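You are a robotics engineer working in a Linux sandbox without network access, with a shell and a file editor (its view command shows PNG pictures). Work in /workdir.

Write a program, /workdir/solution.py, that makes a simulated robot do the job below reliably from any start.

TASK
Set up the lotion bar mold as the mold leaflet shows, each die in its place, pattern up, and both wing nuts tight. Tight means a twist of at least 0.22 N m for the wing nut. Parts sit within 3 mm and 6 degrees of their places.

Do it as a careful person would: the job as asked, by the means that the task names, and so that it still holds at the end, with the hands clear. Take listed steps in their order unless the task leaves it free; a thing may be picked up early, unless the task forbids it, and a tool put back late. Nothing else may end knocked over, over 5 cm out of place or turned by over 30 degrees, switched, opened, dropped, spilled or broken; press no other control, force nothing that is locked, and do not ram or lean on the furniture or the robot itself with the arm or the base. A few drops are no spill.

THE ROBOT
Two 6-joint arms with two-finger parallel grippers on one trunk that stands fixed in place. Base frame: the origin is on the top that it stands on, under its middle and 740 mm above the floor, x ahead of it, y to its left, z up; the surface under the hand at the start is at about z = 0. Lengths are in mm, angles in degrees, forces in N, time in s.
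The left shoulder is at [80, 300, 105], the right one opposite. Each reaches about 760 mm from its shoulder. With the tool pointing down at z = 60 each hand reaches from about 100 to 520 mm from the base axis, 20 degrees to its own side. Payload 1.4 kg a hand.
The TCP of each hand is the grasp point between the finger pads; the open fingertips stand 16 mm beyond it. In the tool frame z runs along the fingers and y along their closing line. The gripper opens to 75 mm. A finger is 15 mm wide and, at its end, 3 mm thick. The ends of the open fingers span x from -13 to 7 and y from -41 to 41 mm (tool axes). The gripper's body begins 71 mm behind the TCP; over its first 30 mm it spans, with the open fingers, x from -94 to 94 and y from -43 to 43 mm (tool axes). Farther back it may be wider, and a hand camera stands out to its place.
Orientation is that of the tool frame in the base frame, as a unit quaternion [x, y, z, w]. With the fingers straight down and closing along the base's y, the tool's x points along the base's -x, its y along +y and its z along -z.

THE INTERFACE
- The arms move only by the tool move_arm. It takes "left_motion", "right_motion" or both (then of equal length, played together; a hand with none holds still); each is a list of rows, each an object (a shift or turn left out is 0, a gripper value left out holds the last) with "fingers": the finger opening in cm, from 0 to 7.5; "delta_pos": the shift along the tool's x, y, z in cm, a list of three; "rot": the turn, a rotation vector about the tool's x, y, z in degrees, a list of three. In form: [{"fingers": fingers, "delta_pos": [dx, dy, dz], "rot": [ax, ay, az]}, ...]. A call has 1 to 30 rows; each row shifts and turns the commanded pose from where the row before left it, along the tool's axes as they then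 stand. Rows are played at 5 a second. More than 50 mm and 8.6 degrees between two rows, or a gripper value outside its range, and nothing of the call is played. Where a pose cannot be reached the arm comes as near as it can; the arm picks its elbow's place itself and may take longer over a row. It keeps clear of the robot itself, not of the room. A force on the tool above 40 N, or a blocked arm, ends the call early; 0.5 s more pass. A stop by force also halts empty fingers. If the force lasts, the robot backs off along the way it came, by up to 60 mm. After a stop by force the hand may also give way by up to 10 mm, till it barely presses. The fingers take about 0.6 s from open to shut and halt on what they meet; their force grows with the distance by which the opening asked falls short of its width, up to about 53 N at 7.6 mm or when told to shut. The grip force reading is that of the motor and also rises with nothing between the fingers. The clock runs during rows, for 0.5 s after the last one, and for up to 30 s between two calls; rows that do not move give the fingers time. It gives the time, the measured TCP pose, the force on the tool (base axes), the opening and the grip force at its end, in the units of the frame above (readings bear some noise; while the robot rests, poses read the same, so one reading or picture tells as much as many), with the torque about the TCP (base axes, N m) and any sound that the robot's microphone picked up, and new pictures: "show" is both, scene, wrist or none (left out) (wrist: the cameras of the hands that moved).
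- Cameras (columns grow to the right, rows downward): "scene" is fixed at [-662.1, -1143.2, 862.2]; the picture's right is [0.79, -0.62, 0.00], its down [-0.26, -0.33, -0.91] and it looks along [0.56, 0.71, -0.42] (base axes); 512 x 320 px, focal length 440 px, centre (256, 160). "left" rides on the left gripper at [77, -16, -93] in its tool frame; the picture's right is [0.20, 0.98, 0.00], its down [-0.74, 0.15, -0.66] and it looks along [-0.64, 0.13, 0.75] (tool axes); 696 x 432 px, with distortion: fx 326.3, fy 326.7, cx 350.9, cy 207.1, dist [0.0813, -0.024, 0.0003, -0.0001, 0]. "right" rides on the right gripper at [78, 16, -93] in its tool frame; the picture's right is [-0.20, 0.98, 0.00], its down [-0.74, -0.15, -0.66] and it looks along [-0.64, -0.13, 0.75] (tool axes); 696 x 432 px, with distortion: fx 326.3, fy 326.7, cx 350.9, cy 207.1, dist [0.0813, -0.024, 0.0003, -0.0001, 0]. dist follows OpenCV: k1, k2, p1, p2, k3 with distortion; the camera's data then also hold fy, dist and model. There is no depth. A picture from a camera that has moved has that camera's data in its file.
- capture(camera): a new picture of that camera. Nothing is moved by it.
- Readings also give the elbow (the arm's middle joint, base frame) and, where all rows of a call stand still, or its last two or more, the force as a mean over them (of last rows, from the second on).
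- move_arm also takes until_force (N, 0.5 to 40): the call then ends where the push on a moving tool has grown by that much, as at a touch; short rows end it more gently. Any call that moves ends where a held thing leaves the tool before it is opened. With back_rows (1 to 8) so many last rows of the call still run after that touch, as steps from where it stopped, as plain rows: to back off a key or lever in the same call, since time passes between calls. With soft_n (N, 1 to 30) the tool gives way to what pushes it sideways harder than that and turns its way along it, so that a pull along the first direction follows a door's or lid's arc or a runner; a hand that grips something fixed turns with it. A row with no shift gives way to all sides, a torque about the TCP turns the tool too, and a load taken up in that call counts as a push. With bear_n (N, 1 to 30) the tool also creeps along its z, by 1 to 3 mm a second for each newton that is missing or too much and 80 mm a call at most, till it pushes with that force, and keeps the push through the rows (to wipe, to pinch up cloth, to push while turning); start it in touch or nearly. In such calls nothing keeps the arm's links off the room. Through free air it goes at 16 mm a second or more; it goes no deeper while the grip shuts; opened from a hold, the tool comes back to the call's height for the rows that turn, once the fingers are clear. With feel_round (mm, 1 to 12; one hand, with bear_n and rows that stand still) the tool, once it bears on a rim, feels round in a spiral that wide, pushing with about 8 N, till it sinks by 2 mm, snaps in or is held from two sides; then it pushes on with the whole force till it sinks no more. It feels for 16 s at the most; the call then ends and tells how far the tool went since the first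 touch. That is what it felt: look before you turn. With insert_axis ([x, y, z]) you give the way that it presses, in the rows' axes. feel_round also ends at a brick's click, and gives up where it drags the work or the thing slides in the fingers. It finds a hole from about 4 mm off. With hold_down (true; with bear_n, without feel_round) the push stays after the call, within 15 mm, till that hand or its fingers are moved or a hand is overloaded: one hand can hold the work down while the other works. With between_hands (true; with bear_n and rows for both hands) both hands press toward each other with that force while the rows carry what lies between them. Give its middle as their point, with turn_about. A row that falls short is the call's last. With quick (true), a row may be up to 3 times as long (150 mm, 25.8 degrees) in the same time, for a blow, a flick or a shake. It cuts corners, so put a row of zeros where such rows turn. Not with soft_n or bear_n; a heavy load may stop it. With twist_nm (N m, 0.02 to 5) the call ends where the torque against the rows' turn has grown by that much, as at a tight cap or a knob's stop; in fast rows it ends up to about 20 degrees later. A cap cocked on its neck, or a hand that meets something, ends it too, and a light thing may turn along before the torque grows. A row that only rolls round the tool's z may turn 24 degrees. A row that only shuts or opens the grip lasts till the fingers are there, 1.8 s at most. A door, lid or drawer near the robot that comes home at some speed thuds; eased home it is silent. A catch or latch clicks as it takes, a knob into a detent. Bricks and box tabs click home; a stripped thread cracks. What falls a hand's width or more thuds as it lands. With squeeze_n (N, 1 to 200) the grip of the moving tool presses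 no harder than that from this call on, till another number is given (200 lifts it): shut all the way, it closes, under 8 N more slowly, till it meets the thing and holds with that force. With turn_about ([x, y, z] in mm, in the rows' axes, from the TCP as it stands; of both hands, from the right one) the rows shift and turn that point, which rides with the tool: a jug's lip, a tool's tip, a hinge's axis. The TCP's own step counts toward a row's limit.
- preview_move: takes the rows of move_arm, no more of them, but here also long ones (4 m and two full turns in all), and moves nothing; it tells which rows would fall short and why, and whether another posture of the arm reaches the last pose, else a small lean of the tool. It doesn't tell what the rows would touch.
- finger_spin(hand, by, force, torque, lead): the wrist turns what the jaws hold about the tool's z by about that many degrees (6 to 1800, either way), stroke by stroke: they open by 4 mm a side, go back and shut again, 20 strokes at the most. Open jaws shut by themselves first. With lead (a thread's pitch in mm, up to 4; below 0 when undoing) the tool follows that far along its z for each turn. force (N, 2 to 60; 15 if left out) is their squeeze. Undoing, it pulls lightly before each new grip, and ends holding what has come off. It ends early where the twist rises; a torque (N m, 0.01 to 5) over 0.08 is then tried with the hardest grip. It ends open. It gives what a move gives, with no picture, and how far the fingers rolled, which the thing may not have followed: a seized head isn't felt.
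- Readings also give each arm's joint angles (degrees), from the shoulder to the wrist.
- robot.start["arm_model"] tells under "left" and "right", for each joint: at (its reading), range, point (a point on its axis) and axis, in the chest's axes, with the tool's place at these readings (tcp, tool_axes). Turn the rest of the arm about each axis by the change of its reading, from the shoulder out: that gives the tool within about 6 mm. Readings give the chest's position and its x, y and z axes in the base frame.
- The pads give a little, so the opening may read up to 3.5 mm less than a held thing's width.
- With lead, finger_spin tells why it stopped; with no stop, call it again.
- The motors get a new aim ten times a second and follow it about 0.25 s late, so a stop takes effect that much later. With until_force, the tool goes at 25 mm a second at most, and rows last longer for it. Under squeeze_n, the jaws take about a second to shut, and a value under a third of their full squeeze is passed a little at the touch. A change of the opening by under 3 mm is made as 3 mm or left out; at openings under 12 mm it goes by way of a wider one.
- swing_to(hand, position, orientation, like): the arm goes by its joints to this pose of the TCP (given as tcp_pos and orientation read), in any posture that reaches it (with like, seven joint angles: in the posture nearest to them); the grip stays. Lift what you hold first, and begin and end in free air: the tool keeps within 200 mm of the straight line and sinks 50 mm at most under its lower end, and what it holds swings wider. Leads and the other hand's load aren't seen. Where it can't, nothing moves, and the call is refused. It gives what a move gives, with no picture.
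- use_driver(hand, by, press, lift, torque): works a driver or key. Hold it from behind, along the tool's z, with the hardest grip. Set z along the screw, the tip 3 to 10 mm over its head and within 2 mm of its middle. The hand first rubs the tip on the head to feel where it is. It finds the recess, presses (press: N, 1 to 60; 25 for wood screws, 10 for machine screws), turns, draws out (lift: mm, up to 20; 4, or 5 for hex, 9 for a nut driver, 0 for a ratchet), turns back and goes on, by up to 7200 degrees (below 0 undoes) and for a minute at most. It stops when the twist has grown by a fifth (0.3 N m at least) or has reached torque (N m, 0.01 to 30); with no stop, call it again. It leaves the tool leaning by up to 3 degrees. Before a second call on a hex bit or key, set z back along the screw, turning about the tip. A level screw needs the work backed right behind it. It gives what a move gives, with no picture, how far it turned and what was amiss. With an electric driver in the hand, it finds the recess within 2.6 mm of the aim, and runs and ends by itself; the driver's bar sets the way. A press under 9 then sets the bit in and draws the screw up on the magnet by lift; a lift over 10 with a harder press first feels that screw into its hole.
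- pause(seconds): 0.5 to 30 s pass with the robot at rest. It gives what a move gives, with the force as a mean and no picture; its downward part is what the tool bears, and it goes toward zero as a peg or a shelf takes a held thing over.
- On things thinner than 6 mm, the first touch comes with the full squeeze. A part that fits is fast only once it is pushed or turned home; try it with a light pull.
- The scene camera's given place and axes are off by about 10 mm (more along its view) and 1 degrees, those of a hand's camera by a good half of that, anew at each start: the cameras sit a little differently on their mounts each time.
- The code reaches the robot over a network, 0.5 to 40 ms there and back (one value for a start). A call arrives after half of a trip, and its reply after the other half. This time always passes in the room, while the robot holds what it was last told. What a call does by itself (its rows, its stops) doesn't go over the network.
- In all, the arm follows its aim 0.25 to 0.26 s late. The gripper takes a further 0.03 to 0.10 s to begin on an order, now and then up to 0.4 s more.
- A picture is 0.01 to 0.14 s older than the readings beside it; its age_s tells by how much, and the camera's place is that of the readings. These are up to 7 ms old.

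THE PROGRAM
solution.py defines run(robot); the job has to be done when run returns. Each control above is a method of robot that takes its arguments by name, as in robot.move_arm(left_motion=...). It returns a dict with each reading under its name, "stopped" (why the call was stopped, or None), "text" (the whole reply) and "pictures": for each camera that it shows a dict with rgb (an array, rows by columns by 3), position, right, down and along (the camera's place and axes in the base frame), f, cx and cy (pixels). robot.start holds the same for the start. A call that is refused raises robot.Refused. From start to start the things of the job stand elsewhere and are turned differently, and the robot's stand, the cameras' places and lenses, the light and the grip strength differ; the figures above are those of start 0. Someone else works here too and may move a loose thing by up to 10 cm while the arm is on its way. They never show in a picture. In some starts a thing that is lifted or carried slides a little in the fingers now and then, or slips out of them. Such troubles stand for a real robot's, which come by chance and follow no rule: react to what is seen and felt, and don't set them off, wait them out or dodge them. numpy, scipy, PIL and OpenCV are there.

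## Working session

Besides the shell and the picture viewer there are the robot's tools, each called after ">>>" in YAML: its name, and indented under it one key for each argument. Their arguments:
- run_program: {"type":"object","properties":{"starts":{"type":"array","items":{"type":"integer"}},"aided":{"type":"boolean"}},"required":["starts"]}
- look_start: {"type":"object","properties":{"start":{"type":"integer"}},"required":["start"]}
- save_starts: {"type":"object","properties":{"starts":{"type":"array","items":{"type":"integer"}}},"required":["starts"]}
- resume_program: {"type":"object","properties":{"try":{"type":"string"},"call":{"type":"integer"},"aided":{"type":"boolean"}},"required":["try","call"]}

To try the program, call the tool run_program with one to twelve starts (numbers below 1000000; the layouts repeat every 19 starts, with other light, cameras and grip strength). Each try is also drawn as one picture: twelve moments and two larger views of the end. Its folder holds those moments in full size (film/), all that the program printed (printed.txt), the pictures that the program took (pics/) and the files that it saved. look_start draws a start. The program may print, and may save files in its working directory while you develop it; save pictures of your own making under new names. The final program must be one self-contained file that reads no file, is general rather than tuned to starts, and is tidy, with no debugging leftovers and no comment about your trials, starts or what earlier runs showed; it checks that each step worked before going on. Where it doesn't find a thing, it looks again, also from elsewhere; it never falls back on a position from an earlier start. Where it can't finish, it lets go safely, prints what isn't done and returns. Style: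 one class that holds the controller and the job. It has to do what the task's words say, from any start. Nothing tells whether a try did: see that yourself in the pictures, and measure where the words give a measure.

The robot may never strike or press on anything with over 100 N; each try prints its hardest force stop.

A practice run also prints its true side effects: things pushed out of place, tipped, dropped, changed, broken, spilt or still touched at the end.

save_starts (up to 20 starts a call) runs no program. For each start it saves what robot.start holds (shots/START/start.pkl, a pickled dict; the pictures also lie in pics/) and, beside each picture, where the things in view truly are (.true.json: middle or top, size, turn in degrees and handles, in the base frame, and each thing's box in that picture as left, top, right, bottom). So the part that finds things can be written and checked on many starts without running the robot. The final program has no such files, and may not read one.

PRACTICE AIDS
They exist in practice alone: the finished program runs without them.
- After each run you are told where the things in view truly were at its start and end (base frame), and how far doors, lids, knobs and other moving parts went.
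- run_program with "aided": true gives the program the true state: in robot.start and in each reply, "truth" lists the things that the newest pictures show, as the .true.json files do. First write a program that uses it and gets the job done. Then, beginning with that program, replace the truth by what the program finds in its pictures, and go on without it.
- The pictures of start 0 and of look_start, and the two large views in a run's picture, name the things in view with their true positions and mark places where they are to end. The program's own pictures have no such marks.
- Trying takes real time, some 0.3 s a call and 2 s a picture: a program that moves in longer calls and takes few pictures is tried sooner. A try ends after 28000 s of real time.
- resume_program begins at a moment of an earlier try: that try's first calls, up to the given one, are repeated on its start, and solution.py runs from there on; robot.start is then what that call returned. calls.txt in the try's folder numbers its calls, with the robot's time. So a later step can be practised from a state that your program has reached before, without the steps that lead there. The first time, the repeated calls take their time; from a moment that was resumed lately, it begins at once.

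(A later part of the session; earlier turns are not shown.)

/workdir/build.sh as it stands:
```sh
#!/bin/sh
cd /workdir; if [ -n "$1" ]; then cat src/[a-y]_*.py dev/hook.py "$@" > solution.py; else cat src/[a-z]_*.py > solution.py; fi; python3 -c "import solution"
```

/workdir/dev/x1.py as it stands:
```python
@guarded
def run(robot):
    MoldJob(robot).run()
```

```bash
cd /workdir && cat src/a_geo.py src/b_cam.py
```

```text
"""Sets up the lotion bar mold: dies, walls, dividers, clamp frame and wing nuts.

The right hand brings the small parts within reach of the left hand, which assembles.
Everything is found with the hand cameras, by fitting box models to the pictures.
Poses are 4 x 4 matrices; lengths are in mm and angles in degrees.
"""
from collections import namedtuple
from contextlib import suppress
from itertools import combinations, product
from types import SimpleNamespace

import cv2
import numpy as np
from numpy.linalg import inv, norm
from scipy.optimize import least_squares
from scipy.spatial.transform import Rotation

LEFT, RIGHT = 'left', 'right'
OTHER = {LEFT: RIGHT, RIGHT: LEFT}


# ---------------------------------------------------------------- poses

def pose(x=0.0, y=0.0, z=0.0, yaw=0.0):
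    c, s = np.cos(np.radians(yaw)), np.sin(np.radians(yaw))
    return np.array([[c, -s, 0, x], [s, c, 0, y], [0, 0, 1, z], [0, 0, 0, 1]])


def exp_pose(step):
    """The pose of a shift and a rotation vector."""
    T = np.eye(4)
    T[:3, :3] = cv2.Rodrigues(np.radians(np.array(step[3:], float)))[0]
    T[:3, 3] = step[:3]
    return T


def log_pose(T):
    return np.r_[T[:3, 3], Rotation.from_matrix(T[:3, :3]).as_rotvec(degrees=True)]


def tilt(x=0.0, y=0.0):
    return exp_pose([0, 0, 0, x, y, 0])


def apply(T, points):
    return np.asarray(points, float) @ T[:3, :3].T + T[:3, 3]


def yaw_of(T):
    return np.degrees(np.arctan2(T[1, 0], T[0, 0]))


def wrap(angle, period=360):
    return (angle + period / 2) % period - period / 2


def level(T, z=None):
    """The pose with its tilt taken out, and at height z if that is given."""
    return pose(T[0, 3], T[1, 3], T[2, 3] if z is None else z, yaw_of(T))


def turned_like(T, other):
    """The pose, or the same turned half round if that is more like the other one."""
    return T @ pose(yaw=180) if T[:2, 0] @ other[:2, 0] < 0 else T


def apart(A, B):
    return norm(A[:2, 3] - B[:2, 3])


DOWN = np.diag([-1.0, 1.0, -1.0, 1.0])  # the tool with its fingers down, facing +x


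# ---------------------------------------------------------------- the arms

ARM_BASE = {LEFT: np.array([60.0, 300.0, 105.0]), RIGHT: np.array([60.0, -300.0, 105.0])}
MIRROR = {LEFT: -1, RIGHT: 1}
SHOULDER, UPPER_ARM, FOREARM, WRIST_LINK, ELBOW_BEND = 20.0, 264.0, 252.2, 74.2, np.radians(13.76)
WRIST_TO_TCP = np.array([44.4, 0.0, 166.0])
JOINT_MIN = np.array([-148.0, -88, 2, -88, 2, -118])
JOINT_MAX = np.array([173.0, 118, 175, 88, 178, 118])


def forward_kinematics(hand, joints):
    pan, lift, elbow, bend, swing, roll = np.radians(joints)
    side = MIRROR[hand]
    out = np.array([np.cos(pan), side * np.sin(pan), 0])
    across = np.array([-out[1], out[0], 0])

    def ray(angle):
        return np.sin(angle) * out + [0, 0, np.cos(angle)]

    total = lift + elbow + bend
    wrist = (ARM_BASE[hand] + SHOULDER * out + UPPER_ARM * ray(lift)
             + FOREARM * ray(lift + elbow - ELBOW_BEND) + WRIST_LINK * ray(total))
    z = np.sin(swing) * ray(total) + side * np.cos(swing) * across
    ahead = ray(total - np.pi / 2)
    x = -np.cos(roll) * ahead - side * np.sin(roll) * np.cross(z, ahead)
    T = np.eye(4)
    T[:3, :3] = np.c_[x, np.cross(z, x), z]
    T[:3, 3] = wrist + T[:3, :3] @ WRIST_TO_TCP
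    return T


def inverse_kinematics(hand, T):
    """Joint angles for a tool pose; beyond reach the elbow comes out straight."""
    side = MIRROR[hand]
    wrist = apply(T, -WRIST_TO_TCP) - ARM_BASE[hand]
    pan = np.arctan2(wrist[1], wrist[0])
    out = np.array([np.cos(pan), np.sin(pan), 0])
    x, z = T[:3, 0], T[:3, 2]
    total = np.arctan2(z @ out, z[2]) % (2 * np.pi)
    swing = np.arccos(np.clip(side * (z[1] * out[0] - z[0] * out[1]), -1, 1))
    r = norm(wrist[:2]) - SHOULDER - WRIST_LINK * np.sin(total)
    h = wrist[2] - WRIST_LINK * np.cos(total)
    fold = np.arccos(np.clip((r * r + h * h - UPPER_ARM ** 2 - FOREARM ** 2) / (2 * UPPER_ARM * FOREARM), -1, 1))
    lift = np.arctan2(r, h) - np.arctan2(FOREARM * np.sin(fold), UPPER_ARM + FOREARM * np.cos(fold))
    elbow = fold + ELBOW_BEND
    ahead = -np.cos(total) * out + [0, 0, np.sin(total)]
    roll = np.arctan2(np.cross(x, ahead) @ z, -ahead @ x)
    return np.degrees([side * pan, lift, elbow, total - lift - elbow, swing, side * roll])


def joint_margin(joints):
    """Degrees left to the nearest joint limit or to a stretched elbow."""
    return min((joints - JOINT_MIN).min(), (JOINT_MAX - joints).min(), joints[2] - 25)


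# How large an arm's errors may be: joint zeros, sag of two joints, height and tilt of its foot, camera mount.
ERROR_SPREAD = np.array([1.5, 1.5, 1.5, 2.5, 2, 2.5, 0.7, 0.7, 5, 0.5, 0.5, 0.4, 0.2, 0.5, 0.25, 0.25, 0.25])


def true_pose(hand, read, errors):
    """Where the tool is when its pose is read as `read`."""
    joints = inverse_kinematics(hand, read)
    upper = UPPER_ARM * np.sin(np.radians(joints[1])) - 60
    fore = FOREARM * np.sin(np.radians(joints[1] + joints[2]) - ELBOW_BEND) - 220
    sag = [0, errors[6] * (upper + 0.6 * fore) / 300, errors[7] * fore / 500, 0, 0, 0]
    foot = pose(*ARM_BASE[hand][:2]) @ exp_pose([0, 0, *errors[8:11], 0]) @ pose(*-ARM_BASE[hand][:2])
    return foot @ forward_kinematics(hand, joints + errors[:6] + sag) @ inv(forward_kinematics(hand, joints)) @ read


def motor_pose(hand, T, errors):
    """The pose to ask for so that the tool truly comes to T."""
    read = T
    for _ in range(3):
        read = T @ inv(true_pose(hand, read, errors)) @ read
    return read


def polar_pose(hand, azimuth, radius, z, pitch=0.0, roll=0.0):
    """A tool pose told from the foot of the arm; pitch tips the fingers outward."""
    return (pose(*ARM_BASE[hand][:2], 0, azimuth) @ pose(radius, 0, z) @ tilt(y=-pitch)
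            @ pose(yaw=roll) @ DOWN)


def bearing(hand, T):
    """Azimuth and radius of a pose, told from the foot of the arm."""
    x, y = T[:2, 3] - ARM_BASE[hand][:2]
    return np.degrees(np.arctan2(y, x)), np.hypot(x, y)


# ---------------------------------------------------------------- pictures

# The outline of a finger in the tool frame, with y counted from its inner face.
FINGER_OUTLINE = np.array([[7.4, 22.48, -48], [7.13, 7.56, -11.67], [7.04, 2.73, 16.12],
                           [5.7, 0.19, 16.57], [-6.75, -0.36, 13.73], [-29.7, 0.9, -12.5]])
FINGER_WAIST = [[7.2, 7.6, -11.7], [7.2, 0, -11.7], [-29, 0, -11.7], [-22, 5, -11.7]]
FINGER_SOLIDS = [np.array(FINGER_WAIST + [[7.1, 0, 16.6], [7.1, 2.8, 16.2], [-7, 0, 14]]),
                 np.array(FINGER_WAIST + [[7.4, 24, -51], [7.4, 24, -65], [7.4, 0, -65], [-80, 0, -68], [-45, 1, -30]])]
GRIPPER_BODY = np.array(list(product([7], [-50, 50], [-55, -95])))


def gripper_points(gap):
    """Points all over the fingers and the underside of the gripper, whose far side hangs lower, in the tool frame."""
    fingers = np.vstack([np.linspace(a, b, 12) for solid in FINGER_SOLIDS for a, b in combinations(solid, 2)]) + [0, gap / 2, 0]
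    body = [(x, y, -71 if x > -60 else -45) for x, y in product(np.linspace(-100, 94, 26), np.linspace(-48, 48, 13))]
    return np.vstack([fingers, fingers * [1, -1, 1], body])


def project(view, points):
    """Pixels of points that are given in the camera's frame."""
    return points[..., :2] / np.maximum(points[..., 2:], 1) * view.focal + view.centre


def sample(image, pixels):
    flat = pixels.reshape(len(pixels), -1, 2).astype(np.float32)
    values = cv2.remap(image, flat[..., 0], flat[..., 1], cv2.INTER_LINEAR, borderMode=cv2.BORDER_CONSTANT)
    return values.reshape(pixels.shape[:-1] + image.shape[2:])


def paint(image, pixels, value=1):
    """Fills the convex hull of some pixels."""
    corners = np.round(np.clip(pixels, -1e5, 1e5) * 16).astype(np.int32)
    cv2.fillConvexPoly(image, cv2.convexHull(corners), value, shift=4)


def develop(picture):
    """A picture without its distortion, in linear light."""
    focal = np.array([picture['f'], picture['fy']])
    centre = np.array([picture['cx'], picture['cy']]) - 0.5
    K = np.array([[focal[0], 0, centre[0]], [0, focal[1], centre[1]], [0, 0, 1]])
    rows, columns = picture['rgb'].shape[:2]
    maps = cv2.initUndistortRectifyMap(K, np.array(picture['dist'], float), None, K, (columns, rows), cv2.CV_32FC1)
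    light = ((picture['rgb'] / 255) ** 2.2).astype(np.float32)
    light = np.maximum(cv2.GaussianBlur(cv2.remap(light, *maps, cv2.INTER_CUBIC), (0, 0), 0.7), 0)
    inside = (maps[0] > 3) & (maps[0] < columns - 4) & (maps[1] > 3) & (maps[1] < rows - 4)
    return SimpleNamespace(focal=focal, centre=centre, light=light, clear=inside.astype(np.float32), members={})


def mask_gripper(view, mount, gap):
    """Strikes the fingers and the gripper's body from the usable pixels."""
    covered = np.zeros(view.clear.shape, np.uint8)
    solids = [(solid + [0, gap / 2, 0]) * [1, side, 1] for solid in FINGER_SOLIDS for side in (-1, 1)]
    for solid in solids + [GRIPPER_BODY]:
        paint(covered, project(view, apply(inv(mount), solid)))
    view.clear *= 1 - cv2.dilate(covered, np.ones((7, 7)))


def find_edges(view, pixels, normals, reach, member=None, plain=None):
    """Looks along the normals for the edge that leads out of the pixels of `member`.

    Where `plain` is set any edge will do. Gives the distance to each edge and a weight, which is 0 where there is none.
    """
    steps = np.arange(-reach - 3, reach + 3.1, 0.5)
    line = pixels[:, None] + steps[:, None] * normals[:, None]
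    along = normals[:, None, ::-1] * [-1.2, 1.2]
    light = sum(sample(view.light, line + k * along) for k in (-1, 0, 1)) / 3
    slope = np.zeros(line.shape[:2])
    slope[:, 1:-1] = norm(light[:, 2:] - light[:, :-2], axis=2)
    contrast = slope / (norm(light, axis=2) + 0.01)
    peak = (slope >= np.roll(slope, 1, 1)) & (slope > np.roll(slope, -1, 1)) & (abs(steps) <= reach)
    score = peak * (contrast > 0.05) * np.minimum(contrast / 0.15, 1) * (sample(view.clear, line) > 0.99)
    if member is not None:
        share = sum(sample(member, line + k * along) for k in (-1, 0, 1)) / 3
        drop = sum(np.roll(share, k, 1) - np.roll(share, -k, 1) for k in (3, 4, 5)) / 3
        score *= np.where(plain[:, None], 0.7, drop * (drop > 0.25))
    best = (score * np.exp(-(steps / reach) ** 2)).argmax(1).clip(1, len(steps) - 2)
    rows = np.arange(len(pixels))
    before, top, after = (slope[rows, best + k] for k in (-1, 0, 1))
    fine = 0.25 * (before - after) / np.minimum(before - 2 * top + after, -1e-9)
    return steps[best] + fine.clip(-0.5, 0.5), score[rows, best]


def image_motion(view, T, points, directions):
    """Pixels and edge normals of model points, and how a small move of the model shifts them."""
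    seen = apply(T, points)
    pixels = project(view, seen)
    normals = project(view, apply(T, points + 0.1 * directions[0])) - pixels
    normals = normals[:, ::-1] * [-1, 1] / (norm(normals, axis=1, keepdims=True) + 1e-12)
    outward = project(view, apply(T, points + 0.1 * directions[1])) - pixels
    normals *= np.sign((normals * outward).sum(1, keepdims=True))
    scaled = normals * view.focal
    gradient = np.c_[scaled, -(scaled * seen[:, :2]).sum(1) / seen[:, 2]] / seen[:, 2:] @ T[:3, :3]
    return pixels, normals, np.c_[gradient, np.radians(np.cross(points, gradient))]


def fit_mount(view, nominal, gap):
    """The camera's true pose in the tool frame, from the outline of the open fingers."""
    points, tangents = [], []
    for side in (-1, 1):
        corners = (FINGER_OUTLINE + [0, gap / 2, 0]) * [1, side, 1]
        for a, b, count in zip(corners, corners[1:], (16, 12, 2, 6, 14)):
            points += [a + t * (b - a) for t in np.linspace(0, 1, count + 2)[1:-1]]
            tangents += [side * (b - a) / norm(b - a)] * count
    points, tangents = np.array(points), np.array(tangents)
    directions = np.array([tangents, np.cross(tangents, nominal[:3, 3] - points) / 100])
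    normals = image_motion(view, inv(nominal), points, directions)[1]
    shade = np.log(cv2.GaussianBlur(view.light.max(2), (0, 0), 1) + 0.002)
    shifts = np.array(list(product(range(-14, 15), range(-14, 15), range(-24, 25, 2))), float)
    pixels = project(view, apply(inv(nominal), points) + shifts[:, None])
    step = (sample(shade, pixels + 3 * normals) - sample(shade, pixels - 3 * normals)).clip(-0.8, 0.8).mean(1)
    T = exp_pose([*shifts[step.argmax()], 0, 0, 0]) @ inv(nominal)
    stiffness = np.diag(1 / np.array([5, 4, 6, 0.5, 0.5, 0.5]) ** 2)
    for reach in (6, 4, 3, 3, 2, 2, 2):
        pixels, normals, J = image_motion(view, T, points, directions)
        offset, weight = find_edges(view, pixels, normals, reach)
        weight *= sample(shade, pixels + 3 * normals) > sample(shade, pixels - 3 * normals)
        weight /= (1 + (offset / (0.2 * reach)) ** 2) * 0.4 ** 2
        T = T @ exp_pose(np.linalg.solve(J.T * weight @ J + stiffness,
                                         J.T @ (weight * offset) - stiffness @ log_pose(nominal @ T)))
    return inv(T), np.mean((weight > 0) & (abs(offset) < 0.7))


def read_tool(reply, hand):
    """The tool's pose as the motors tell it."""
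    T = np.eye(4)
    T[:3, :3] = Rotation.from_quat(reply[hand + '_orientation']).as_matrix()
    T[:3, 3] = reply[hand + '_tcp_pos']
    return T


def read_camera(picture):
    """The camera's pose as the motors tell it."""
    T = np.eye(4)
    T[:3, :3] = Rotation.from_matrix(np.c_[picture['right'], picture['down'], picture['along']]).as_matrix()
    T[:3, 3] = picture['position']
    return T
```

```bash
cd /workdir && cat src/c_fit.py && ./build.sh dev/x1.py && echo built
```

```text
# ---------------------------------------------------------------- the parts

def prism(polygon, low, high, axes=(0, 1, 2), taper=1.0):
    """A convex polygon (counter-clockwise) drawn out from low to high, where it is smaller by `taper`."""
    polygon = np.array(polygon, float)
    bottom, top = (np.c_[polygon * k, np.full(len(polygon), z)] for z, k in ((low, 1), (high, taper)))
    sides = np.cross(np.roll(bottom, -1, 0) - bottom, top - bottom)
    normals = np.vstack([sides, [0, 0, -1], [0, 0, 1]])
    offsets = np.r_[(sides * bottom).sum(1), -low, high]
    edges = np.concatenate([np.stack(ends, 1) for ends in
                            ((bottom, np.roll(bottom, 1, 0)), (top, np.roll(top, 1, 0)), (bottom, top))])
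    return SimpleNamespace(corners=np.vstack([bottom, top])[:, axes], normals=normals[:, axes],
                           offsets=offsets, edges=edges[..., axes])


def box(length, width, low, high, x=0.0, y=0.0):
    return prism(np.array([[-1, -1], [1, -1], [1, 1], [-1, 1]]) * [length / 2, width / 2] + [x, y], low, high)


def cylinder(radius, low, high, x=0.0, taper=1.0):
    turn = np.arange(16) * np.pi / 8
    return prism(np.c_[np.cos(turn), np.sin(turn)] * radius * 1.013 + [x, 0], low, high, taper=taper)


def part(name, colour, solids, holes=(), period=180, spacing=2.0, face=None, lowest=-1.0):
    """A model of solids less holes, which looks the same again after a turn by `period`.

    It holds points along its edges from the height `lowest` up; `rim` marks those round its top face.
    """
    points, tangents = [], []
    for a, b in np.concatenate([solid.edges for solid in [*solids, *holes]]):
        count = max(1, round(norm(b - a) / spacing))
        points += [a + (k + 0.5) / count * (b - a) for k in range(count)]
        tangents += [(b - a) / norm(b - a)] * count
    points, tangents = np.array(points), np.array(tangents)
    points, tangents = points[points[:, 2] > lowest], tangents[points[:, 2] > lowest]
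    corners = np.vstack([solid.corners for solid in solids])
    height = corners[:, 2].max()

    def material(spots):
        solid, hole = (np.any([(spots @ s.normals.T < s.offsets).all(1) for s in group], axis=0) for group in (solids, holes))
        return solid & ~hole

    aside, below = 0.15 * np.cross(tangents, [0, 0, 1]), points - [0, 0, 0.05]
    rim = (abs(points[:, 2] - (face or height)) < 0.01) & (material(below + aside) != material(below - aside))
    return SimpleNamespace(name=name, kind=name.split()[-1], colour=colour, solids=solids, holes=holes, period=period, points=points,
                           tangents=tangents, rim=rim, corners=corners, height=height,
                           radius=norm(corners[:, :2], axis=1).max())


# The plate's origin is the middle of its top face; its label lies toward -y. All other origins are underneath.
PLATE_TOP, TRAY_TOP, RAIL_TOP, STUD_X, STUD_HEIGHT = 17.0, 5.0, 15.0, 110.0, 68.0
BOSS_HEIGHT, GROOVE_DEPTH, GROOVE_Y = 5.0, 6.0, 23.5
BOSS_X, SLOT_X = (-56.4, 0.0, 56.4), (-84.6, -28.2, 28.2, 84.6)
PLATE = part('plate', 'steel', [box(259.1, 99.4, -0.1, 0)], [box(170, 14, -0.1, 0, y=-40)], 360, 3, lowest=-0.05)
PLATE_OUTLINE = part('plate', 'steel or label', PLATE.solids, spacing=3, lowest=-0.05)
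STUDS = part('studs', 'steel', [cylinder(4, 0, STUD_HEIGHT, x) for x in (-STUD_X, STUD_X)])
DIES = {colour: part(colour + ' die', colour, [box(48, 34, 0, 14)]) for colour in ('yellow', 'pink', 'green')}
WALL = part('wall', 'ivory', [box(186.3, 11, 0, 46)], [box(7.2, 4, 0, 46, x, 3.5) for x in SLOT_X], 360, lowest=4)
DIVIDER = part('divider', 'blue', [box(42.8, 5.9, 0, 40)], lowest=8)
FRAME = part('frame', 'black', [box(250, 58, 0, 8)],
             [box(50.3, 36, 0, 8, x) for x in BOSS_X] + [cylinder(4.8, 0, 8, x) for x in (-STUD_X, STUD_X)],
             spacing=3, lowest=7.9)
WING = np.array([[7, 2.5], [17, 7], [20.5, 18.5], [18, 20.6], [12, 20.3], [7.2, 12.4]])
NUT = part('wing nut', 'yellow',
           [cylinder(9.55, 0, 12.1, taper=0.82)] + [prism(wing, -1.85, 1.85, (0, 2, 1)) for wing in (WING, WING[::-1] * [-1, 1])],
           [cylinder(4.35, 0, 12.1)], face=12.1)


def top_face(model):
    """The model with only the edges round its top face, which show even when it sits between other parts."""
    return SimpleNamespace(**{**vars(model), **{key: vars(model)[key][model.rim] for key in ('points', 'tangents', 'rim')}})


def covers(model, eye, points):
    """Which of the sight lines from the eye through the points meet the model."""
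    def span(solid):
        slope = (points - eye) @ solid.normals.T + 1e-12
        reach = (solid.offsets - solid.normals @ eye) / slope
        return np.where(slope < 0, reach, -np.inf).max(1), np.where(slope > 0, reach, np.inf).min(1)

    gaps = [span(hole) for hole in model.holes]
    hit = np.zeros(len(points), bool)
    for start, end in map(span, model.solids):
        hit |= (end > start) & ~np.any([(a < start + 1e-6) & (b > end - 1e-6) for a, b in gaps], axis=0)
    return hit


def outline(model, eye, with_rim=False):
    """Points of the model's silhouette, their directions along it and out of it, and which are only rim."""
    aside = np.cross(model.tangents, model.points - eye)
    aside /= norm(aside, axis=1, keepdims=True) + 1e-9
    outward = covers(model, eye, model.points - 0.15 * aside).astype(int) - covers(model, eye, model.points + 0.15 * aside)
    keep = (outward != 0) | (model.rim & with_rim)
    aside[outward < 0] *= -1
    return model.points[keep], np.array([model.tangents[keep], aside[keep]]), outward[keep] == 0


# ---------------------------------------------------------------- finding the parts

def ramp(values, zero, one):
    return np.clip((values - zero) / (one - zero), 0, 1)


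def log_colours(view):
    """Logarithms of red over green, of blue over green and of green."""
    logs = np.log(cv2.GaussianBlur(view.light, (0, 0), 0.8) + 0.001)
    return np.dstack([logs[..., 0] - logs[..., 1], logs[..., 2] - logs[..., 1], logs[..., 1]])


def table_colour(views):
    """The commonest dull green, by which the camera's colour cast is taken out."""
    colours = np.vstack([log_colours(view)[view.clear > 0] for view in views])
    counts, reds, blues = np.histogram2d(*colours[:, :2].T, 50, [[-0.85, -0.25], [-0.45, 0.15]])
    blurred = cv2.GaussianBlur(counts, (0, 0), 2)
    blurred *= (blues[None, 1:] - reds[1:, None] > 0) * (blues[None, 1:] + reds[1:, None] < -0.3)
    red, blue = np.unravel_index(blurred.argmax(), counts.shape)
    return np.median(colours[norm(colours[:, :2] - [reds[red], blues[blue]], axis=1) < 0.1], axis=0)


def membership(view, colour):
    """For each pixel, from 0 to 1, whether it has this colour."""
    if colour in view.members:
        return view.members[colour]
    red, blue, shade = np.moveaxis(view.colours, 2, 0)
    if colour in ('steel', 'ivory'):
        warm = ramp(red - blue, 0.05, 0.16) if colour == 'steel' else ramp(red - blue, 0.12, 0.27)
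        member = warm * ramp(red, 0.2, 0.34) * ramp(red - blue, 0.9, 0.65) * ramp(shade, -1.9, -1.4)
    elif colour == 'steel or label':
        member = np.maximum(membership(view, 'steel'), cv2.dilate(ramp(blue - red, 0.12, 0.3), np.ones((3, 3))))
    elif colour == 'table':
        member = ramp(np.hypot(red, blue), 0.24, 0.16)
    elif colour == 'black':
        member = ramp(shade, -1.1, -1.9)
    elif colour == 'blue':
        member = ramp(blue - red, 0.35, 0.95)
    elif colour == 'green':
        member = ramp(blue, -0.2, -0.6) * ramp(red, 0.4, 0.2)
    elif colour == 'pink':
        member = ramp(red, 0.7, 1.05) * ramp(blue, -0.1, 0.1)
    else:
        member = ramp(red - blue, 0.8, 1.7) * ramp(blue, -0.1, -0.4) * ramp(red, 0.2, 0.4)
    return view.members.setdefault(colour, member.astype(np.float32))


def without(view, things, margin=4):
    """The view with some things, given as (model, pose), struck from its usable pixels."""
    covered = np.zeros(view.clear.shape, np.uint8)
    for model, T in things:
        for solid in model.solids:
            corners = apply(inv(view.camera) @ T, solid.corners)
            if corners[:, 2].max() > 1:
                paint(covered, project(view, corners))
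    covered = cv2.dilate(covered, np.ones((2 * margin + 1, 2 * margin + 1)))
    return SimpleNamespace(**{**vars(view), 'clear': view.clear * (1 - covered)})


def fit(view, model, guess, spread, reaches, coloured=True, start=None):
    """Moves a model from a guessed pose, trusted within `spread`, onto its edges in the view.

    `quality` is the share of edge points that match, and `across` is that share for the edges across the model.
    """
    member = membership(view, model.colour)
    stiffness = np.diag(1 / np.array(spread, float) ** 2)
    T = guess if start is None else start
    for reach in reaches:
        seen = inv(view.camera) @ T
        points, directions, crease = outline(model, inv(seen)[:3, 3], reach <= 4)
        pixels, normals, J = image_motion(view, seen, points, directions)
        usable = (sample(view.clear, pixels) > 0.99) & (apply(seen, points)[:, 2] > 10) if len(points) else []
        if np.sum(usable) < 6:
            return SimpleNamespace(pose=guess, quality=0.0, across=0.0, seen=0.0, information=np.zeros((6, 6)))
        J = J[usable]
        offset, strength = find_edges(view, pixels[usable], normals[usable], reach, member, crease[usable] | (not coloured))
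        pull = stiffness @ log_pose(inv(guess) @ T)
        step, slack = np.zeros(6), 0.2 * norm(J[:, :3], axis=1)  # the pixels that 0.2 mm make
        for scale in (0.5, 0.25, 0.15):
            weight = strength / (1 + ((offset - J @ step) / (slack + scale * reach)) ** 2)
            information = J.T * weight @ J
            step = np.linalg.solve(information + stiffness, J.T @ (weight * offset) - pull)
        T = T @ exp_pose(step)
    miss = offset - J @ step
    matched = (strength > 0) & (abs(miss) < 0.7 + slack)
    across = matched[abs(directions[0][usable, 1]) > 0.9]
    return SimpleNamespace(pose=T, quality=matched.mean(), across=across.mean() if len(across) > 4 else 1.0, seen=np.mean(usable),
                           information=information, dbg=(pixels[usable] + normals[usable] * offset[:, None] * (strength > 0)[:, None], strength, miss), dbg2=(points[usable], directions[0][usable], J))


def from_above(view, image, low, high, z, grain):
    """An image of the view laid out on the plane at height z; rows go with y and columns with x."""
    x, y = (np.arange(a, b, grain) for a, b in zip(low, high))
    plane = np.dstack([*np.meshgrid(x, y), np.full((len(y), len(x)), z)])
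    return sample(image, project(view, apply(inv(view.camera), plane)))


def stencil(model, T, eye, z, grain, half):
    """The model's silhouette as it falls on the plane at height z, about the model's own place."""
    image = np.zeros((2 * half + 1, 2 * half + 1), np.float32)
    for solids, value in ((model.solids, 1), (model.holes if model.height < 10 else (), 0)):
        for solid in solids:
            rays = apply(T, solid.corners if value else solid.corners * [1, 1, 0.5]) - eye
            spots = eye[:2] + rays[:, :2] * (z - eye[2]) / rays[:, 2:]
            paint(image, (spots - T[:2, 3]) / grain + half, value)
    return image


def detect(view, model, z, low, high, most=1):
    """Rough poses (score, pose) of a model that stands at height z between the corners low and high."""
    model = PLATE_OUTLINE if model is PLATE else model
    grain = 1.0 if model.radius < 40 else 2.5
    half = int((model.radius + 0.8 * model.height + 10) / grain)
    plane, eye = z + model.height / 2, view.camera[:3, 3]
    low, high = np.array(low) - half * grain, np.array(high) + half * grain
    evidence = from_above(view, (2 * membership(view, model.colour) - 1) * view.clear, low, high, plane, grain)
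    size = int(model.radius / grain) | 1
    found, untried = [], np.ones(evidence[half:-half, half:-half].shape, np.uint8)
    for _ in range(most):
        near, around = (cv2.blur(np.maximum(evidence, 0), (k * size, k * size))[half:-half, half:-half] for k in (1, 3))
        density = (near - around) * untried
        if density.max() < 0.04:
            break
        spot = np.array(np.unravel_index(density.argmax(), density.shape))
        cv2.circle(untried, spot[::-1].tolist(), size, 0, -1)
        step = np.clip(500 / model.radius, 4, 15)
        yaws, window = np.arange(0, 180, step), int(model.radius / grain)
        for _ in range(2):
            a = np.maximum(spot - window, 0)
            area = evidence[a[0]:spot[0] + window + 2 * half + 1, a[1]:spot[1] + window + 2 * half + 1]
            place, results = low + (spot[::-1] + half) * grain, []
            for yaw in yaws:
                inside = stencil(model, pose(*place, z, yaw), eye, plane, grain, half)
                ring = cv2.dilate(inside, np.ones((7, 7))) - inside
                pattern = inside / inside.sum() - ring / ring.sum()
                _, score, _, at = cv2.minMaxLoc(cv2.matchTemplate(area, pattern, cv2.TM_CCORR))
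                results.append((score / 2, yaw, a + at[::-1], inside))
            score, yaw, spot, inside = max(results, key=lambda result: result[0])
            yaws, window = yaw + np.linspace(-step, step, 7), 8
        found.append((score, pose(*(low + (spot[::-1] + half) * grain), z, yaw)))
        taken = evidence[spot[0]:spot[0] + 2 * half + 1, spot[1]:spot[1] + 2 * half + 1]
        taken[(cv2.dilate(inside, np.ones((7, 7))) > 0) & (taken > 0)] = 0
    return found


def settle_fit(view, model, guess, spread):
    """Fits a model from a rough guess; of a plate or wall it also tells which way round it is."""
    near = np.clip(14 * view.focal[0] / norm(guess[:3, 3] - view.camera[:3, 3]), 8, 24)
    rough = fit(view, PLATE_OUTLINE if model is PLATE else model, guess, spread, [near, near * 0.7, near * 0.4, 4])
    ways = [pose()] if model.period == 180 else [pose(), pose(yaw=180)]
    fits = [fit(view, model, guess @ way, spread, [4, 3, 2], start=rough.pose @ way) for way in ways]
    return max(fits, key=lambda result: slot_contrast(view, result.pose) if model is WALL else result.quality)


def slot_contrast(view, T):
    """How much darker a wall's top is at its slots than beside them."""
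    spots = np.array([[[x + dx, 3, WALL.height] for dx in (0, -6.5 * np.sign(x))] for x in SLOT_X])
    pixels = project(view, apply(inv(view.camera) @ T, spots))
    shade = sample(view.colours[..., 2], pixels)
    return ((shade[:, 1] - shade[:, 0]).clip(-0.5, 0.5) * (sample(view.clear, pixels).min(1) > 0.99)).sum()



def read_die_order(view):
    """The dies' colours from left to right in the leaflet's drawing from above, or None if that is not in view."""
    def blobs(colour):
        mask = (membership(view, colour) * view.clear > 0.4).astype(np.uint8)
        stats, centres = cv2.connectedComponentsWithStats(cv2.morphologyEx(mask, cv2.MORPH_CLOSE, np.ones((3, 3))))[2:]
        rays = np.c_[(centres - view.centre) / view.focal, np.ones(len(centres))] @ view.camera[:3, :3].T
        beyond = (rays[:, 0] > 0) & (view.camera[2, 3] + rays[:, 2] / rays[:, 0] * (WORKSPACE[1][0] - view.camera[0, 3]) > 30)
        return [SimpleNamespace(colour=colour, pixel=centre, size=area ** 0.5, leftward=ray[1] / ray[0])
                for centre, area, ray, far in zip(centres[1:], stats[1:, 4], rays[1:], beyond[1:]) if far and area > 15]

    orders = set()
    for trio in product(*map(blobs, DIES)):
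        left, middle, right = sorted(trio, key=lambda blob: -blob.leftward)
        pitch = (right.pixel - left.pixel) / 2
        if (norm(left.pixel + pitch - middle.pixel) > 0.2 * norm(pitch)
                or not all(0.58 < blob.size / norm(pitch) < 1 for blob in trio)):
            continue
        # The black clamp frame is drawn along both sides of the row.
        across = np.outer(np.linspace(-0.55, 0.55, 23), pitch[::-1] * [-1, 1])
        shade = sample(view.colours[..., 2], np.array([blob.pixel + across for blob in trio]))
        paper = np.percentile(sample(view.colours[..., 2], middle.pixel + 4 * across), 90)
        say('   trio', left.colour, middle.colour, right.colour, norm(pitch), [blob.size / norm(pitch) for blob in trio], paper - shade[:, :8].min(1), paper - shade[:, -8:].min(1))
        if max(shade[:, :8].min(1).max(), shade[:, -8:].min(1).max()) < paper - 2.1:
            orders.add((left.colour, middle.colour, right.colour))
    return orders.pop() if len(orders) == 1 else None
built
```

>>> run_program:
  starts: [19,21,22,23,24,25,26,27]
  aided: true

```text
start 19: the program ran to its end; ended at 1418 s after 1052 calls; force stops 0; side effects: none; picture: runs/033_start19/film.png
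truly, at the start (base frame, mm): mold plate middle [310.0, 244.0, 43.0], turned -21.0 degrees; honeycomb die middle [242.0, -175.0, 12.0], turned -74.0 degrees; flower die middle [266.0, -259.0, 12.0], turned -74.0 degrees; leaf die middle [218.0, -90.0, 12.0], turned -74.0 degrees; grooved side wall middle [251.0, 583.0, 28.0], turned -112.0 degrees; grooved side wall middle [316.0, 557.0, 28.0], turned -112.0 degrees; divider middle [369.0, -36.0, 25.0], turned -74.0 degrees; divider middle [387.0, -99.0, 25.0], turned -74.0 degrees; divider middle [405.0, -163.0, 25.0], turned -74.0 degrees; divider middle [423.0, -226.0, 25.0], turned -74.0 degrees; clamp frame middle [400.0, 523.0, 19.0], turned -112.0 degrees; mold die tray middle [319.0, -153.0, 7.0], turned -74.0 degrees; mold wall tray middle [330.0, 552.0, 8.0], turned -112.0 degrees; mold leaflet middle [625.0, 495.0, 133.0], turned -90.0 degrees; stick leaflet middle [637.0, -20.0, 133.0], turned -90.0 degrees; box leaflet middle [637.0, -620.0, 133.0], turned -90.0 degrees
truly, at the end (base frame, mm): mold plate middle [298.0, 206.0, 43.0], turned 61.0 degrees; honeycomb die middle [270.0, 157.0, 24.0], turned -119.0 degrees; leaf die middle [325.0, 255.0, 24.0], turned 60.0 degrees; grooved side wall middle [319.0, 195.0, 34.0], turned 61.0 degrees; grooved side wall middle [277.0, 218.0, 34.0], turned -119.0 degrees; divider middle [256.0, 133.0, 37.0], turned 60.0 degrees; divider middle [213.0, 54.0, 3.0], turned 22.0 degrees; clamp frame middle [400.0, 523.0, 19.0], turned -112.0 degrees; wing nut middle [300.0, -106.0, 16.0], turned -74.0 degrees; wing nut middle [327.0, -202.0, 16.0], turned -74.0 degrees; mold die tray middle [319.0, -153.0, 7.0], turned -74.0 degrees; mold wall tray middle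 [330.0, 552.0, 8.0], turned -112.0 degrees; mold leaflet middle [625.0, 495.0, 133.0], turned -90.0 degrees; stick leaflet middle [637.0, -20.0, 133.0], turned -90.0 degrees
Not done: no divider is to be found. Not in place: divider, frame, wing nut, wing nut. The wing nuts are not tight.

start 21: the program ran to its end; ended at 1617 s after 1304 calls; force stops 0; side effects: none; picture: runs/033_start21/film.png
truly, at the start (base frame, mm): mold plate middle [371.0, 74.0, 43.0], turned 169.0 degrees; honeycomb die middle [238.0, -203.0, 12.0], turned -104.0 degrees; flower die middle [216.0, -288.0, 12.0], turned -104.0 degrees; leaf die middle [259.0, -118.0, 12.0], turned -104.0 degrees; grooved side wall middle [249.0, 430.0, 28.0], turned -91.0 degrees; grooved side wall middle [319.0, 429.0, 28.0], turned -91.0 degrees; divider middle [417.0, -147.0, 25.0], turned -104.0 degrees; divider middle [401.0, -211.0, 25.0], turned -104.0 degrees; divider middle [384.0, -275.0, 25.0], turned -104.0 degrees; divider middle [368.0, -339.0, 25.0], turned -104.0 degrees; clamp frame middle [409.0, 427.0, 19.0], turned -91.0 degrees; wing nut middle [323.0, -173.0, 16.0], turned -104.0 degrees; wing nut middle [298.0, -270.0, 16.0], turned -104.0 degrees; mold die tray middle [315.0, -223.0, 7.0], turned -104.0 degrees; mold wall tray middle [334.0, 429.0, 8.0], turned -91.0 degrees; mold leaflet middle [629.0, 339.0, 133.0], turned -90.0 degrees
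truly, at the end (base frame, mm): mold plate middle [373.0, 144.0, 43.0], turned 63.0 degrees; honeycomb die middle [347.0, 94.0, 24.0], turned -117.0 degrees; flower die middle [373.0, 144.0, 24.0], turned 63.0 degrees; leaf die middle [398.0, 194.0, 24.0], turned -117.0 degrees; grooved side wall middle [348.0, 156.0, 34.0], turned -117.0 degrees; grooved side wall middle [394.0, 134.0, 34.0], turned 63.0 degrees; divider middle [360.0, 120.0, 37.0], turned 64.0 degrees; clamp frame middle [373.0, 145.0, 61.0], turned -117.0 degrees; wing nut middle [323.0, 46.0, 76.0], turned 34.0 degrees; wing nut middle [423.0, 242.0, 76.0], turned 44.0 degrees; mold die tray middle [315.0, -223.0, 7.0], turned -104.0 degrees; mold wall tray middle [334.0, 429.0, 8.0], turned -91.0 degrees; mold leaflet middle [629.0, 339.0, 133.0], turned -90.0 degrees; stick leaflet middle [637.0, -120.0, 133.0], turned -90.0 degrees
The mold is set up and both wing nuts are tight.

start 22: the program ran to its end; ended at 649 s after 619 calls; force stops 0; side effects: none; picture: runs/033_start22/film.png
truly, at the start (base frame, mm): mold plate middle [334.0, 129.0, 43.0], turned 22.0 degrees; honeycomb die middle [219.0, -239.0, 12.0], turned -89.0 degrees; flower die middle [221.0, -327.0, 12.0], turned -89.0 degrees; leaf die middle [217.0, -151.0, 12.0], turned -89.0 degrees; grooved side wall middle [260.0, 481.0, 28.0], turned -108.0 degrees; grooved side wall middle [326.0, 459.0, 28.0], turned -108.0 degrees; divider middle [377.0, -137.0, 25.0], turned -89.0 degrees; divider middle [378.0, -203.0, 25.0], turned -89.0 degrees; divider middle [380.0, -269.0, 25.0], turned -89.0 degrees; divider middle [381.0, -335.0, 25.0], turned -89.0 degrees; clamp frame middle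 [411.0, 431.0, 19.0], turned -108.0 degrees; wing nut middle [293.0, -187.0, 16.0], turned -89.0 degrees; wing nut middle [295.0, -287.0, 16.0], turned -89.0 degrees; mold die tray middle [299.0, -237.0, 7.0], turned -89.0 degrees; mold wall tray middle [340.0, 454.0, 8.0], turned -108.0 degrees; mold leaflet middle [637.0, 330.0, 133.0], turned -90.0 degrees
truly, at the end (base frame, mm): mold plate middle [315.0, 156.0, 43.0], turned 57.0 degrees; honeycomb die middle [284.0, 110.0, 24.0], turned -123.0 degrees; flower die middle [199.0, 2.0, 7.0], turned 117.0 degrees; leaf die middle [217.0, -151.0, 12.0], turned -89.0 degrees; grooved side wall middle [259.0, 482.0, 28.0], turned -108.0 degrees; grooved side wall middle [326.0, 460.0, 28.0], turned -108.0 degrees; divider middle [377.0, -137.0, 25.0], turned -89.0 degrees; divider middle [378.0, -203.0, 25.0], turned -89.0 degrees; divider middle [380.0, -269.0, 25.0], turned -89.0 degrees; divider middle [381.0, -335.0, 25.0], turned -89.0 degrees; clamp frame middle [411.0, 431.0, 19.0], turned -108.0 degrees; wing nut middle [293.0, -187.0, 16.0], turned -89.0 degrees; wing nut middle [299.0, -285.0, 16.0], turned -101.0 degrees; mold die tray middle [299.0, -237.0, 7.0], turned -89.0 degrees; mold wall tray middle [340.0, 456.0, 8.0], turned -108.0 degrees; mold leaflet middle [637.0, 330.0, 133.0], turned -90.0 degrees
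Not done: the pink die does not go into its place. Not in place: pink die, green die, wall, wall, divider, divider, divider, divider, frame, wing nut, wing nut. The wing nuts are not tight.

start 23: the program ran to its end; ended at 1403 s after 1083 calls; force stops 0; side effects: none; picture: runs/033_start23/film.png
truly, at the start (base frame, mm): mold plate middle [338.0, 135.0, 43.0], turned -155.0 degrees; honeycomb die middle [270.0, -210.0, 12.0], turned -78.0 degrees; flower die middle [289.0, -296.0, 12.0], turned -78.0 degrees; leaf die middle [251.0, -124.0, 12.0], turned -78.0 degrees; grooved side wall middle [254.0, 434.0, 28.0], turned -68.0 degrees; grooved side wall middle [319.0, 460.0, 28.0], turned -68.0 degrees; divider middle [405.0, -79.0, 25.0], turned -78.0 degrees; divider middle [419.0, -143.0, 25.0], turned -78.0 degrees; divider middle [433.0, -208.0, 25.0], turned -78.0 degrees; divider middle [447.0, -272.0, 25.0], turned -78.0 degrees; clamp frame middle [403.0, 494.0, 19.0], turned -68.0 degrees; wing nut middle [332.0, -145.0, 16.0], turned -78.0 degrees; wing nut middle [354.0, -243.0, 16.0], turned -78.0 degrees; mold die tray middle [348.0, -193.0, 7.0], turned -78.0 degrees; mold wall tray middle [333.0, 466.0, 8.0], turned -68.0 degrees; mold leaflet middle [637.0, 330.0, 133.0], turned -90.0 degrees
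truly, at the end (base frame, mm): mold plate middle [320.0, 181.0, 43.0], turned -132.0 degrees; honeycomb die middle [356.0, 223.0, 24.0], turned 48.0 degrees; flower die middle [320.0, 182.0, 24.0], turned -132.0 degrees; leaf die middle [282.0, 139.0, 24.0], turned -132.0 degrees; grooved side wall middle [302.0, 197.0, 34.0], turned -132.0 degrees; grooved side wall middle [337.0, 165.0, 34.0], turned 48.0 degrees; divider middle [300.0, 160.0, 37.0], turned 48.0 degrees; divider middle [375.0, 244.0, 37.0], turned 48.0 degrees; divider middle [338.0, 202.0, 37.0], turned 48.0 degrees; clamp frame middle [320.0, 182.0, 61.0], turned -132.0 degrees; wing nut middle [393.0, 263.0, 75.0], turned -108.0 degrees; wing nut middle [247.0, 99.0, 75.0], turned 83.0 degrees; mold die tray middle [348.0, -192.0, 7.0], turned -78.0 degrees; mold wall tray middle [333.0, 466.0, 8.0], turned -68.0 degrees; mold leaflet middle [637.0, 330.0, 133.0], turned -90.0 degrees; stick leaflet middle [637.0, -120.0, 133.0], turned -90.0 degrees
The mold is set up and both wing nuts are tight.

start 24: the program ran to its end; ended at 1249 s after 996 calls; force stops 0; side effects: none; picture: runs/033_start24/film.png
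truly, at the start (base frame, mm): mold plate middle [314.0, 98.0, 43.0], turned 47.0 degrees; honeycomb die middle [240.0, -208.0, 12.0], turned -87.0 degrees; flower die middle [244.0, -296.0, 12.0], turned -87.0 degrees; leaf die middle [236.0, -120.0, 12.0], turned -87.0 degrees; grooved side wall middle [253.0, 411.0, 28.0], turned -90.0 degrees; grooved side wall middle [323.0, 411.0, 28.0], turned -90.0 degrees; divider middle [396.0, -102.0, 25.0], turned -87.0 degrees; divider middle [399.0, -168.0, 25.0], turned -87.0 degrees; divider middle [402.0, -234.0, 25.0], turned -87.0 degrees; divider middle [405.0, -300.0, 25.0], turned -87.0 degrees; clamp frame middle [413.0, 412.0, 19.0], turned -90.0 degrees; wing nut middle [313.0, -155.0, 16.0], turned -87.0 degrees; wing nut middle [318.0, -255.0, 16.0], turned -87.0 degrees; mold wall tray middle [338.0, 411.0, 8.0], turned -90.0 degrees; mold die tray middle [320.0, -205.0, 7.0], turned -87.0 degrees; mold leaflet middle [600.0, 336.0, 133.0], turned -90.0 degrees
truly, at the end (base frame, mm): mold plate middle [311.0, 99.0, 43.0], turned 45.0 degrees; honeycomb die middle [272.0, 60.0, 24.0], turned -135.0 degrees; flower die middle [311.0, 99.0, 24.0], turned -135.0 degrees; leaf die middle [351.0, 138.0, 24.0], turned 45.0 degrees; grooved side wall middle [328.0, 83.0, 34.0], turned 45.0 degrees; grooved side wall middle [295.0, 116.0, 34.0], turned -135.0 degrees; divider middle [292.0, 80.0, 37.0], turned 45.0 degrees; divider middle [253.0, 39.0, 37.0], turned 46.0 degrees; clamp frame middle [311.0, 99.0, 61.0], turned -135.0 degrees; wing nut middle [389.0, 177.0, 75.0], turned -103.0 degrees; wing nut middle [234.0, 21.0, 75.0], turned 66.0 degrees; mold wall tray middle [338.0, 411.0, 8.0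], turned -90.0 degrees; mold die tray middle [320.0, -205.0, 7.0], turned -87.0 degrees; mold leaflet middle [600.0, 336.0, 133.0], turned -90.0 degrees; stick leaflet middle [637.0, -120.0, 133.0], turned -90.0 degrees
The mold is set up and both wing nuts are tight.

start 25: the program ran to its end; ended at 1493 s after 1125 calls; force stops 0; side effects: none; picture: runs/033_start25/film.png
truly, at the start (base frame, mm): mold plate middle [291.0, 124.0, 43.0], turned 19.0 degrees; honeycomb die middle [205.0, -248.0, 12.0], turned -94.0 degrees; flower die middle [199.0, -336.0, 12.0], turned -94.0 degrees; grooved side wall middle [194.0, 445.0, 28.0], turned -88.0 degrees; grooved side wall middle [264.0, 448.0, 28.0], turned -88.0 degrees; divider middle [371.0, -160.0, 25.0], turned -94.0 degrees; divider middle [367.0, -226.0, 25.0], turned -94.0 degrees; divider middle [362.0, -292.0, 25.0], turned -94.0 degrees; divider middle [358.0, -358.0, 25.0], turned -94.0 degrees; clamp frame middle [354.0, 451.0, 19.0], turned -88.0 degrees; wing nut middle [283.0, -203.0, 16.0], turned -94.0 degrees; wing nut middle [276.0, -303.0, 16.0], turned -94.0 degrees; mold leaflet middle [575.0, 326.0, 133.0], turned -91.0 degrees; mold die tray middle [285.0, -253.0, 7.0], turned -94.0 degrees; mold wall tray middle [279.0, 448.0, 8.0], turned -88.0 degrees; stick leaflet middle [587.0, -120.0, 133.0], turned -90.0 degrees
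truly, at the end (base frame, mm): mold plate middle [296.0, 203.0, 43.0], turned 33.0 degrees; honeycomb die middle [249.0, 173.0, 24.0], turned -147.0 degrees; flower die middle [296.0, 203.0, 24.0], turned -147.0 degrees; grooved side wall middle [309.0, 183.0, 34.0], turned 33.0 degrees; grooved side wall middle [284.0, 223.0, 34.0], turned -147.0 degrees; divider middle [273.0, 188.0, 37.0], turned 33.0 degrees; divider middle [226.0, 157.0, 37.0], turned 33.0 degrees; divider middle [319.0, 219.0, 37.0], turned 33.0 degrees; clamp frame middle [297.0, 203.0, 61.0], turned -147.0 degrees; wing nut middle [204.0, 143.0, 75.0], turned -126.0 degrees; mold die tray middle [285.0, -253.0, 7.0], turned -94.0 degrees; mold wall tray middle [282.0, 454.0, 8.0], turned -86.0 degrees; mold leaflet middle [575.0, 326.0, 133.0], turned -91.0 degrees; stick leaflet middle [587.0, -120.0, 133.0], turned -90.0 degrees
The mold is set up and both wing nuts are tight.

start 26: the program ran to its end; ended at 1503 s after 1136 calls; force stops 7, the hardest at 48 N; side effects: none; picture: runs/033_start26/film.png
truly, at the start (base frame, mm): mold plate middle [291.0, 100.0, 43.0], turned -97.0 degrees; honeycomb die middle [237.0, -229.0, 12.0], turned -84.0 degrees; flower die middle [247.0, -317.0, 12.0], turned -84.0 degrees; leaf die middle [227.0, -142.0, 12.0], turned -84.0 degrees; grooved side wall middle [274.0, 474.0, 28.0], turned -103.0 degrees; grooved side wall middle [342.0, 458.0, 28.0], turned -103.0 degrees; divider middle [385.0, -113.0, 25.0], turned -84.0 degrees; divider middle [392.0, -179.0, 25.0], turned -84.0 degrees; divider middle [400.0, -244.0, 25.0], turned -84.0 degrees; divider middle [407.0, -310.0, 25.0], turned -84.0 degrees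; clamp frame middle [430.0, 437.0, 19.0], turned -103.0 degrees; wing nut middle [306.0, -171.0, 16.0], turned -84.0 degrees; wing nut middle [317.0, -271.0, 16.0], turned -84.0 degrees; mold die tray middle [317.0, -220.0, 7.0], turned -84.0 degrees; mold wall tray middle [357.0, 454.0, 8.0], turned -103.0 degrees; mold leaflet middle [637.0, 330.0, 133.0], turned -90.0 degrees
truly, at the end (base frame, mm): mold plate middle [306.0, 172.0, 43.0], turned -94.0 degrees; honeycomb die middle [309.0, 228.0, 24.0], turned -94.0 degrees; flower die middle [305.0, 172.0, 24.0], turned 86.0 degrees; leaf die middle [301.0, 117.0, 24.0], turned -94.0 degrees; grooved side wall middle [277.0, 175.0, 35.0], turned -94.0 degrees; grooved side wall middle [329.0, 171.0, 34.0], turned 86.0 degrees; divider middle [303.0, 145.0, 37.0], turned 86.0 degrees; divider middle [307.0, 200.0, 37.0], turned 86.0 degrees; clamp frame middle [305.0, 173.0, 61.0], turned -94.0 degrees; wing nut middle [297.0, 63.0, 75.0], turned -16.0 degrees; wing nut middle [314.0, 282.0, 75.0], turned 129.0 degrees; mold die tray middle [317.0, -220.0, 7.0], turned -84.0 degrees; mold wall tray middle [357.0, 454.0, 8.0], turned -103.0 degrees; mold leaflet middle [637.0, 330.0, 133.0], turned -90.0 degrees; stick leaflet middle [637.0, -120.0, 133.0], turned -90.0 degrees
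The mold is set up and both wing nuts are tight.

start 27: the program ran to its end; ended at 579 s after 437 calls; force stops 0; side effects: none; picture: runs/033_start27/film.png
truly, at the start (base frame, mm): mold plate middle [266.0, 131.0, 43.0], turned -144.0 degrees; honeycomb die middle [256.0, -190.0, 12.0], turned -104.0 degrees; flower die middle [235.0, -275.0, 12.0], turned -104.0 degrees; leaf die middle [278.0, -104.0, 12.0], turned -104.0 degrees; grooved side wall middle [278.0, 471.0, 28.0], turned -102.0 degrees; grooved side wall middle [347.0, 457.0, 28.0], turned -102.0 degrees; divider middle [436.0, -133.0, 25.0], turned -104.0 degrees; divider middle [420.0, -197.0, 25.0], turned -104.0 degrees; divider middle [403.0, -261.0, 25.0], turned -104.0 degrees; divider middle [387.0, -325.0, 25.0], turned -104.0 degrees; clamp frame middle [435.0, 439.0, 19.0], turned -102.0 degrees; wing nut middle [341.0, -160.0, 16.0], turned -104.0 degrees; wing nut middle [317.0, -257.0, 16.0], turned -104.0 degrees; mold die tray middle [334.0, -209.0, 7.0], turned -104.0 degrees; mold wall tray middle [362.0, 454.0, 8.0], turned -102.0 degrees; mold leaflet middle [636.0, 345.0, 133.0], turned -90.0 degrees
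truly, at the end (base frame, mm): mold plate middle [344.0, 164.0, 43.0], turned -107.0 degrees; honeycomb die middle [360.0, 217.0, 24.0], turned 73.0 degrees; flower die middle [344.0, 163.0, 24.0], turned -107.0 degrees; leaf die middle [190.0, 130.0, 7.0], turned -55.0 degrees; grooved side wall middle [278.0, 471.0, 28.0], turned -102.0 degrees; grooved side wall middle [347.0, 457.0, 28.0], turned -102.0 degrees; divider middle [436.0, -133.0, 25.0], turned -104.0 degrees; divider middle [420.0, -197.0, 25.0], turned -104.0 degrees; divider middle [403.0, -261.0, 25.0], turned -104.0 degrees; divider middle [387.0, -325.0, 25.0], turned -104.0 degrees; clamp frame middle [435.0, 439.0, 19.0], turned -102.0 degrees; wing nut middle [341.0, -160.0, 16.0], turned -104.0 degrees; wing nut middle [317.0, -257.0, 16.0], turned -104.0 degrees; mold die tray middle [334.0, -209.0, 7.0], turned -104.0 degrees; mold wall tray middle [362.0, 454.0, 8.0], turned -102.0 degrees; mold leaflet middle [636.0, 345.0, 133.0], turned -90.0 degrees
Not done: the green die cannot be brought over its place. Not in place: green die, wall, wall, divider, divider, divider, divider, frame, wing nut, wing nut. The wing nuts are not tight.
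```

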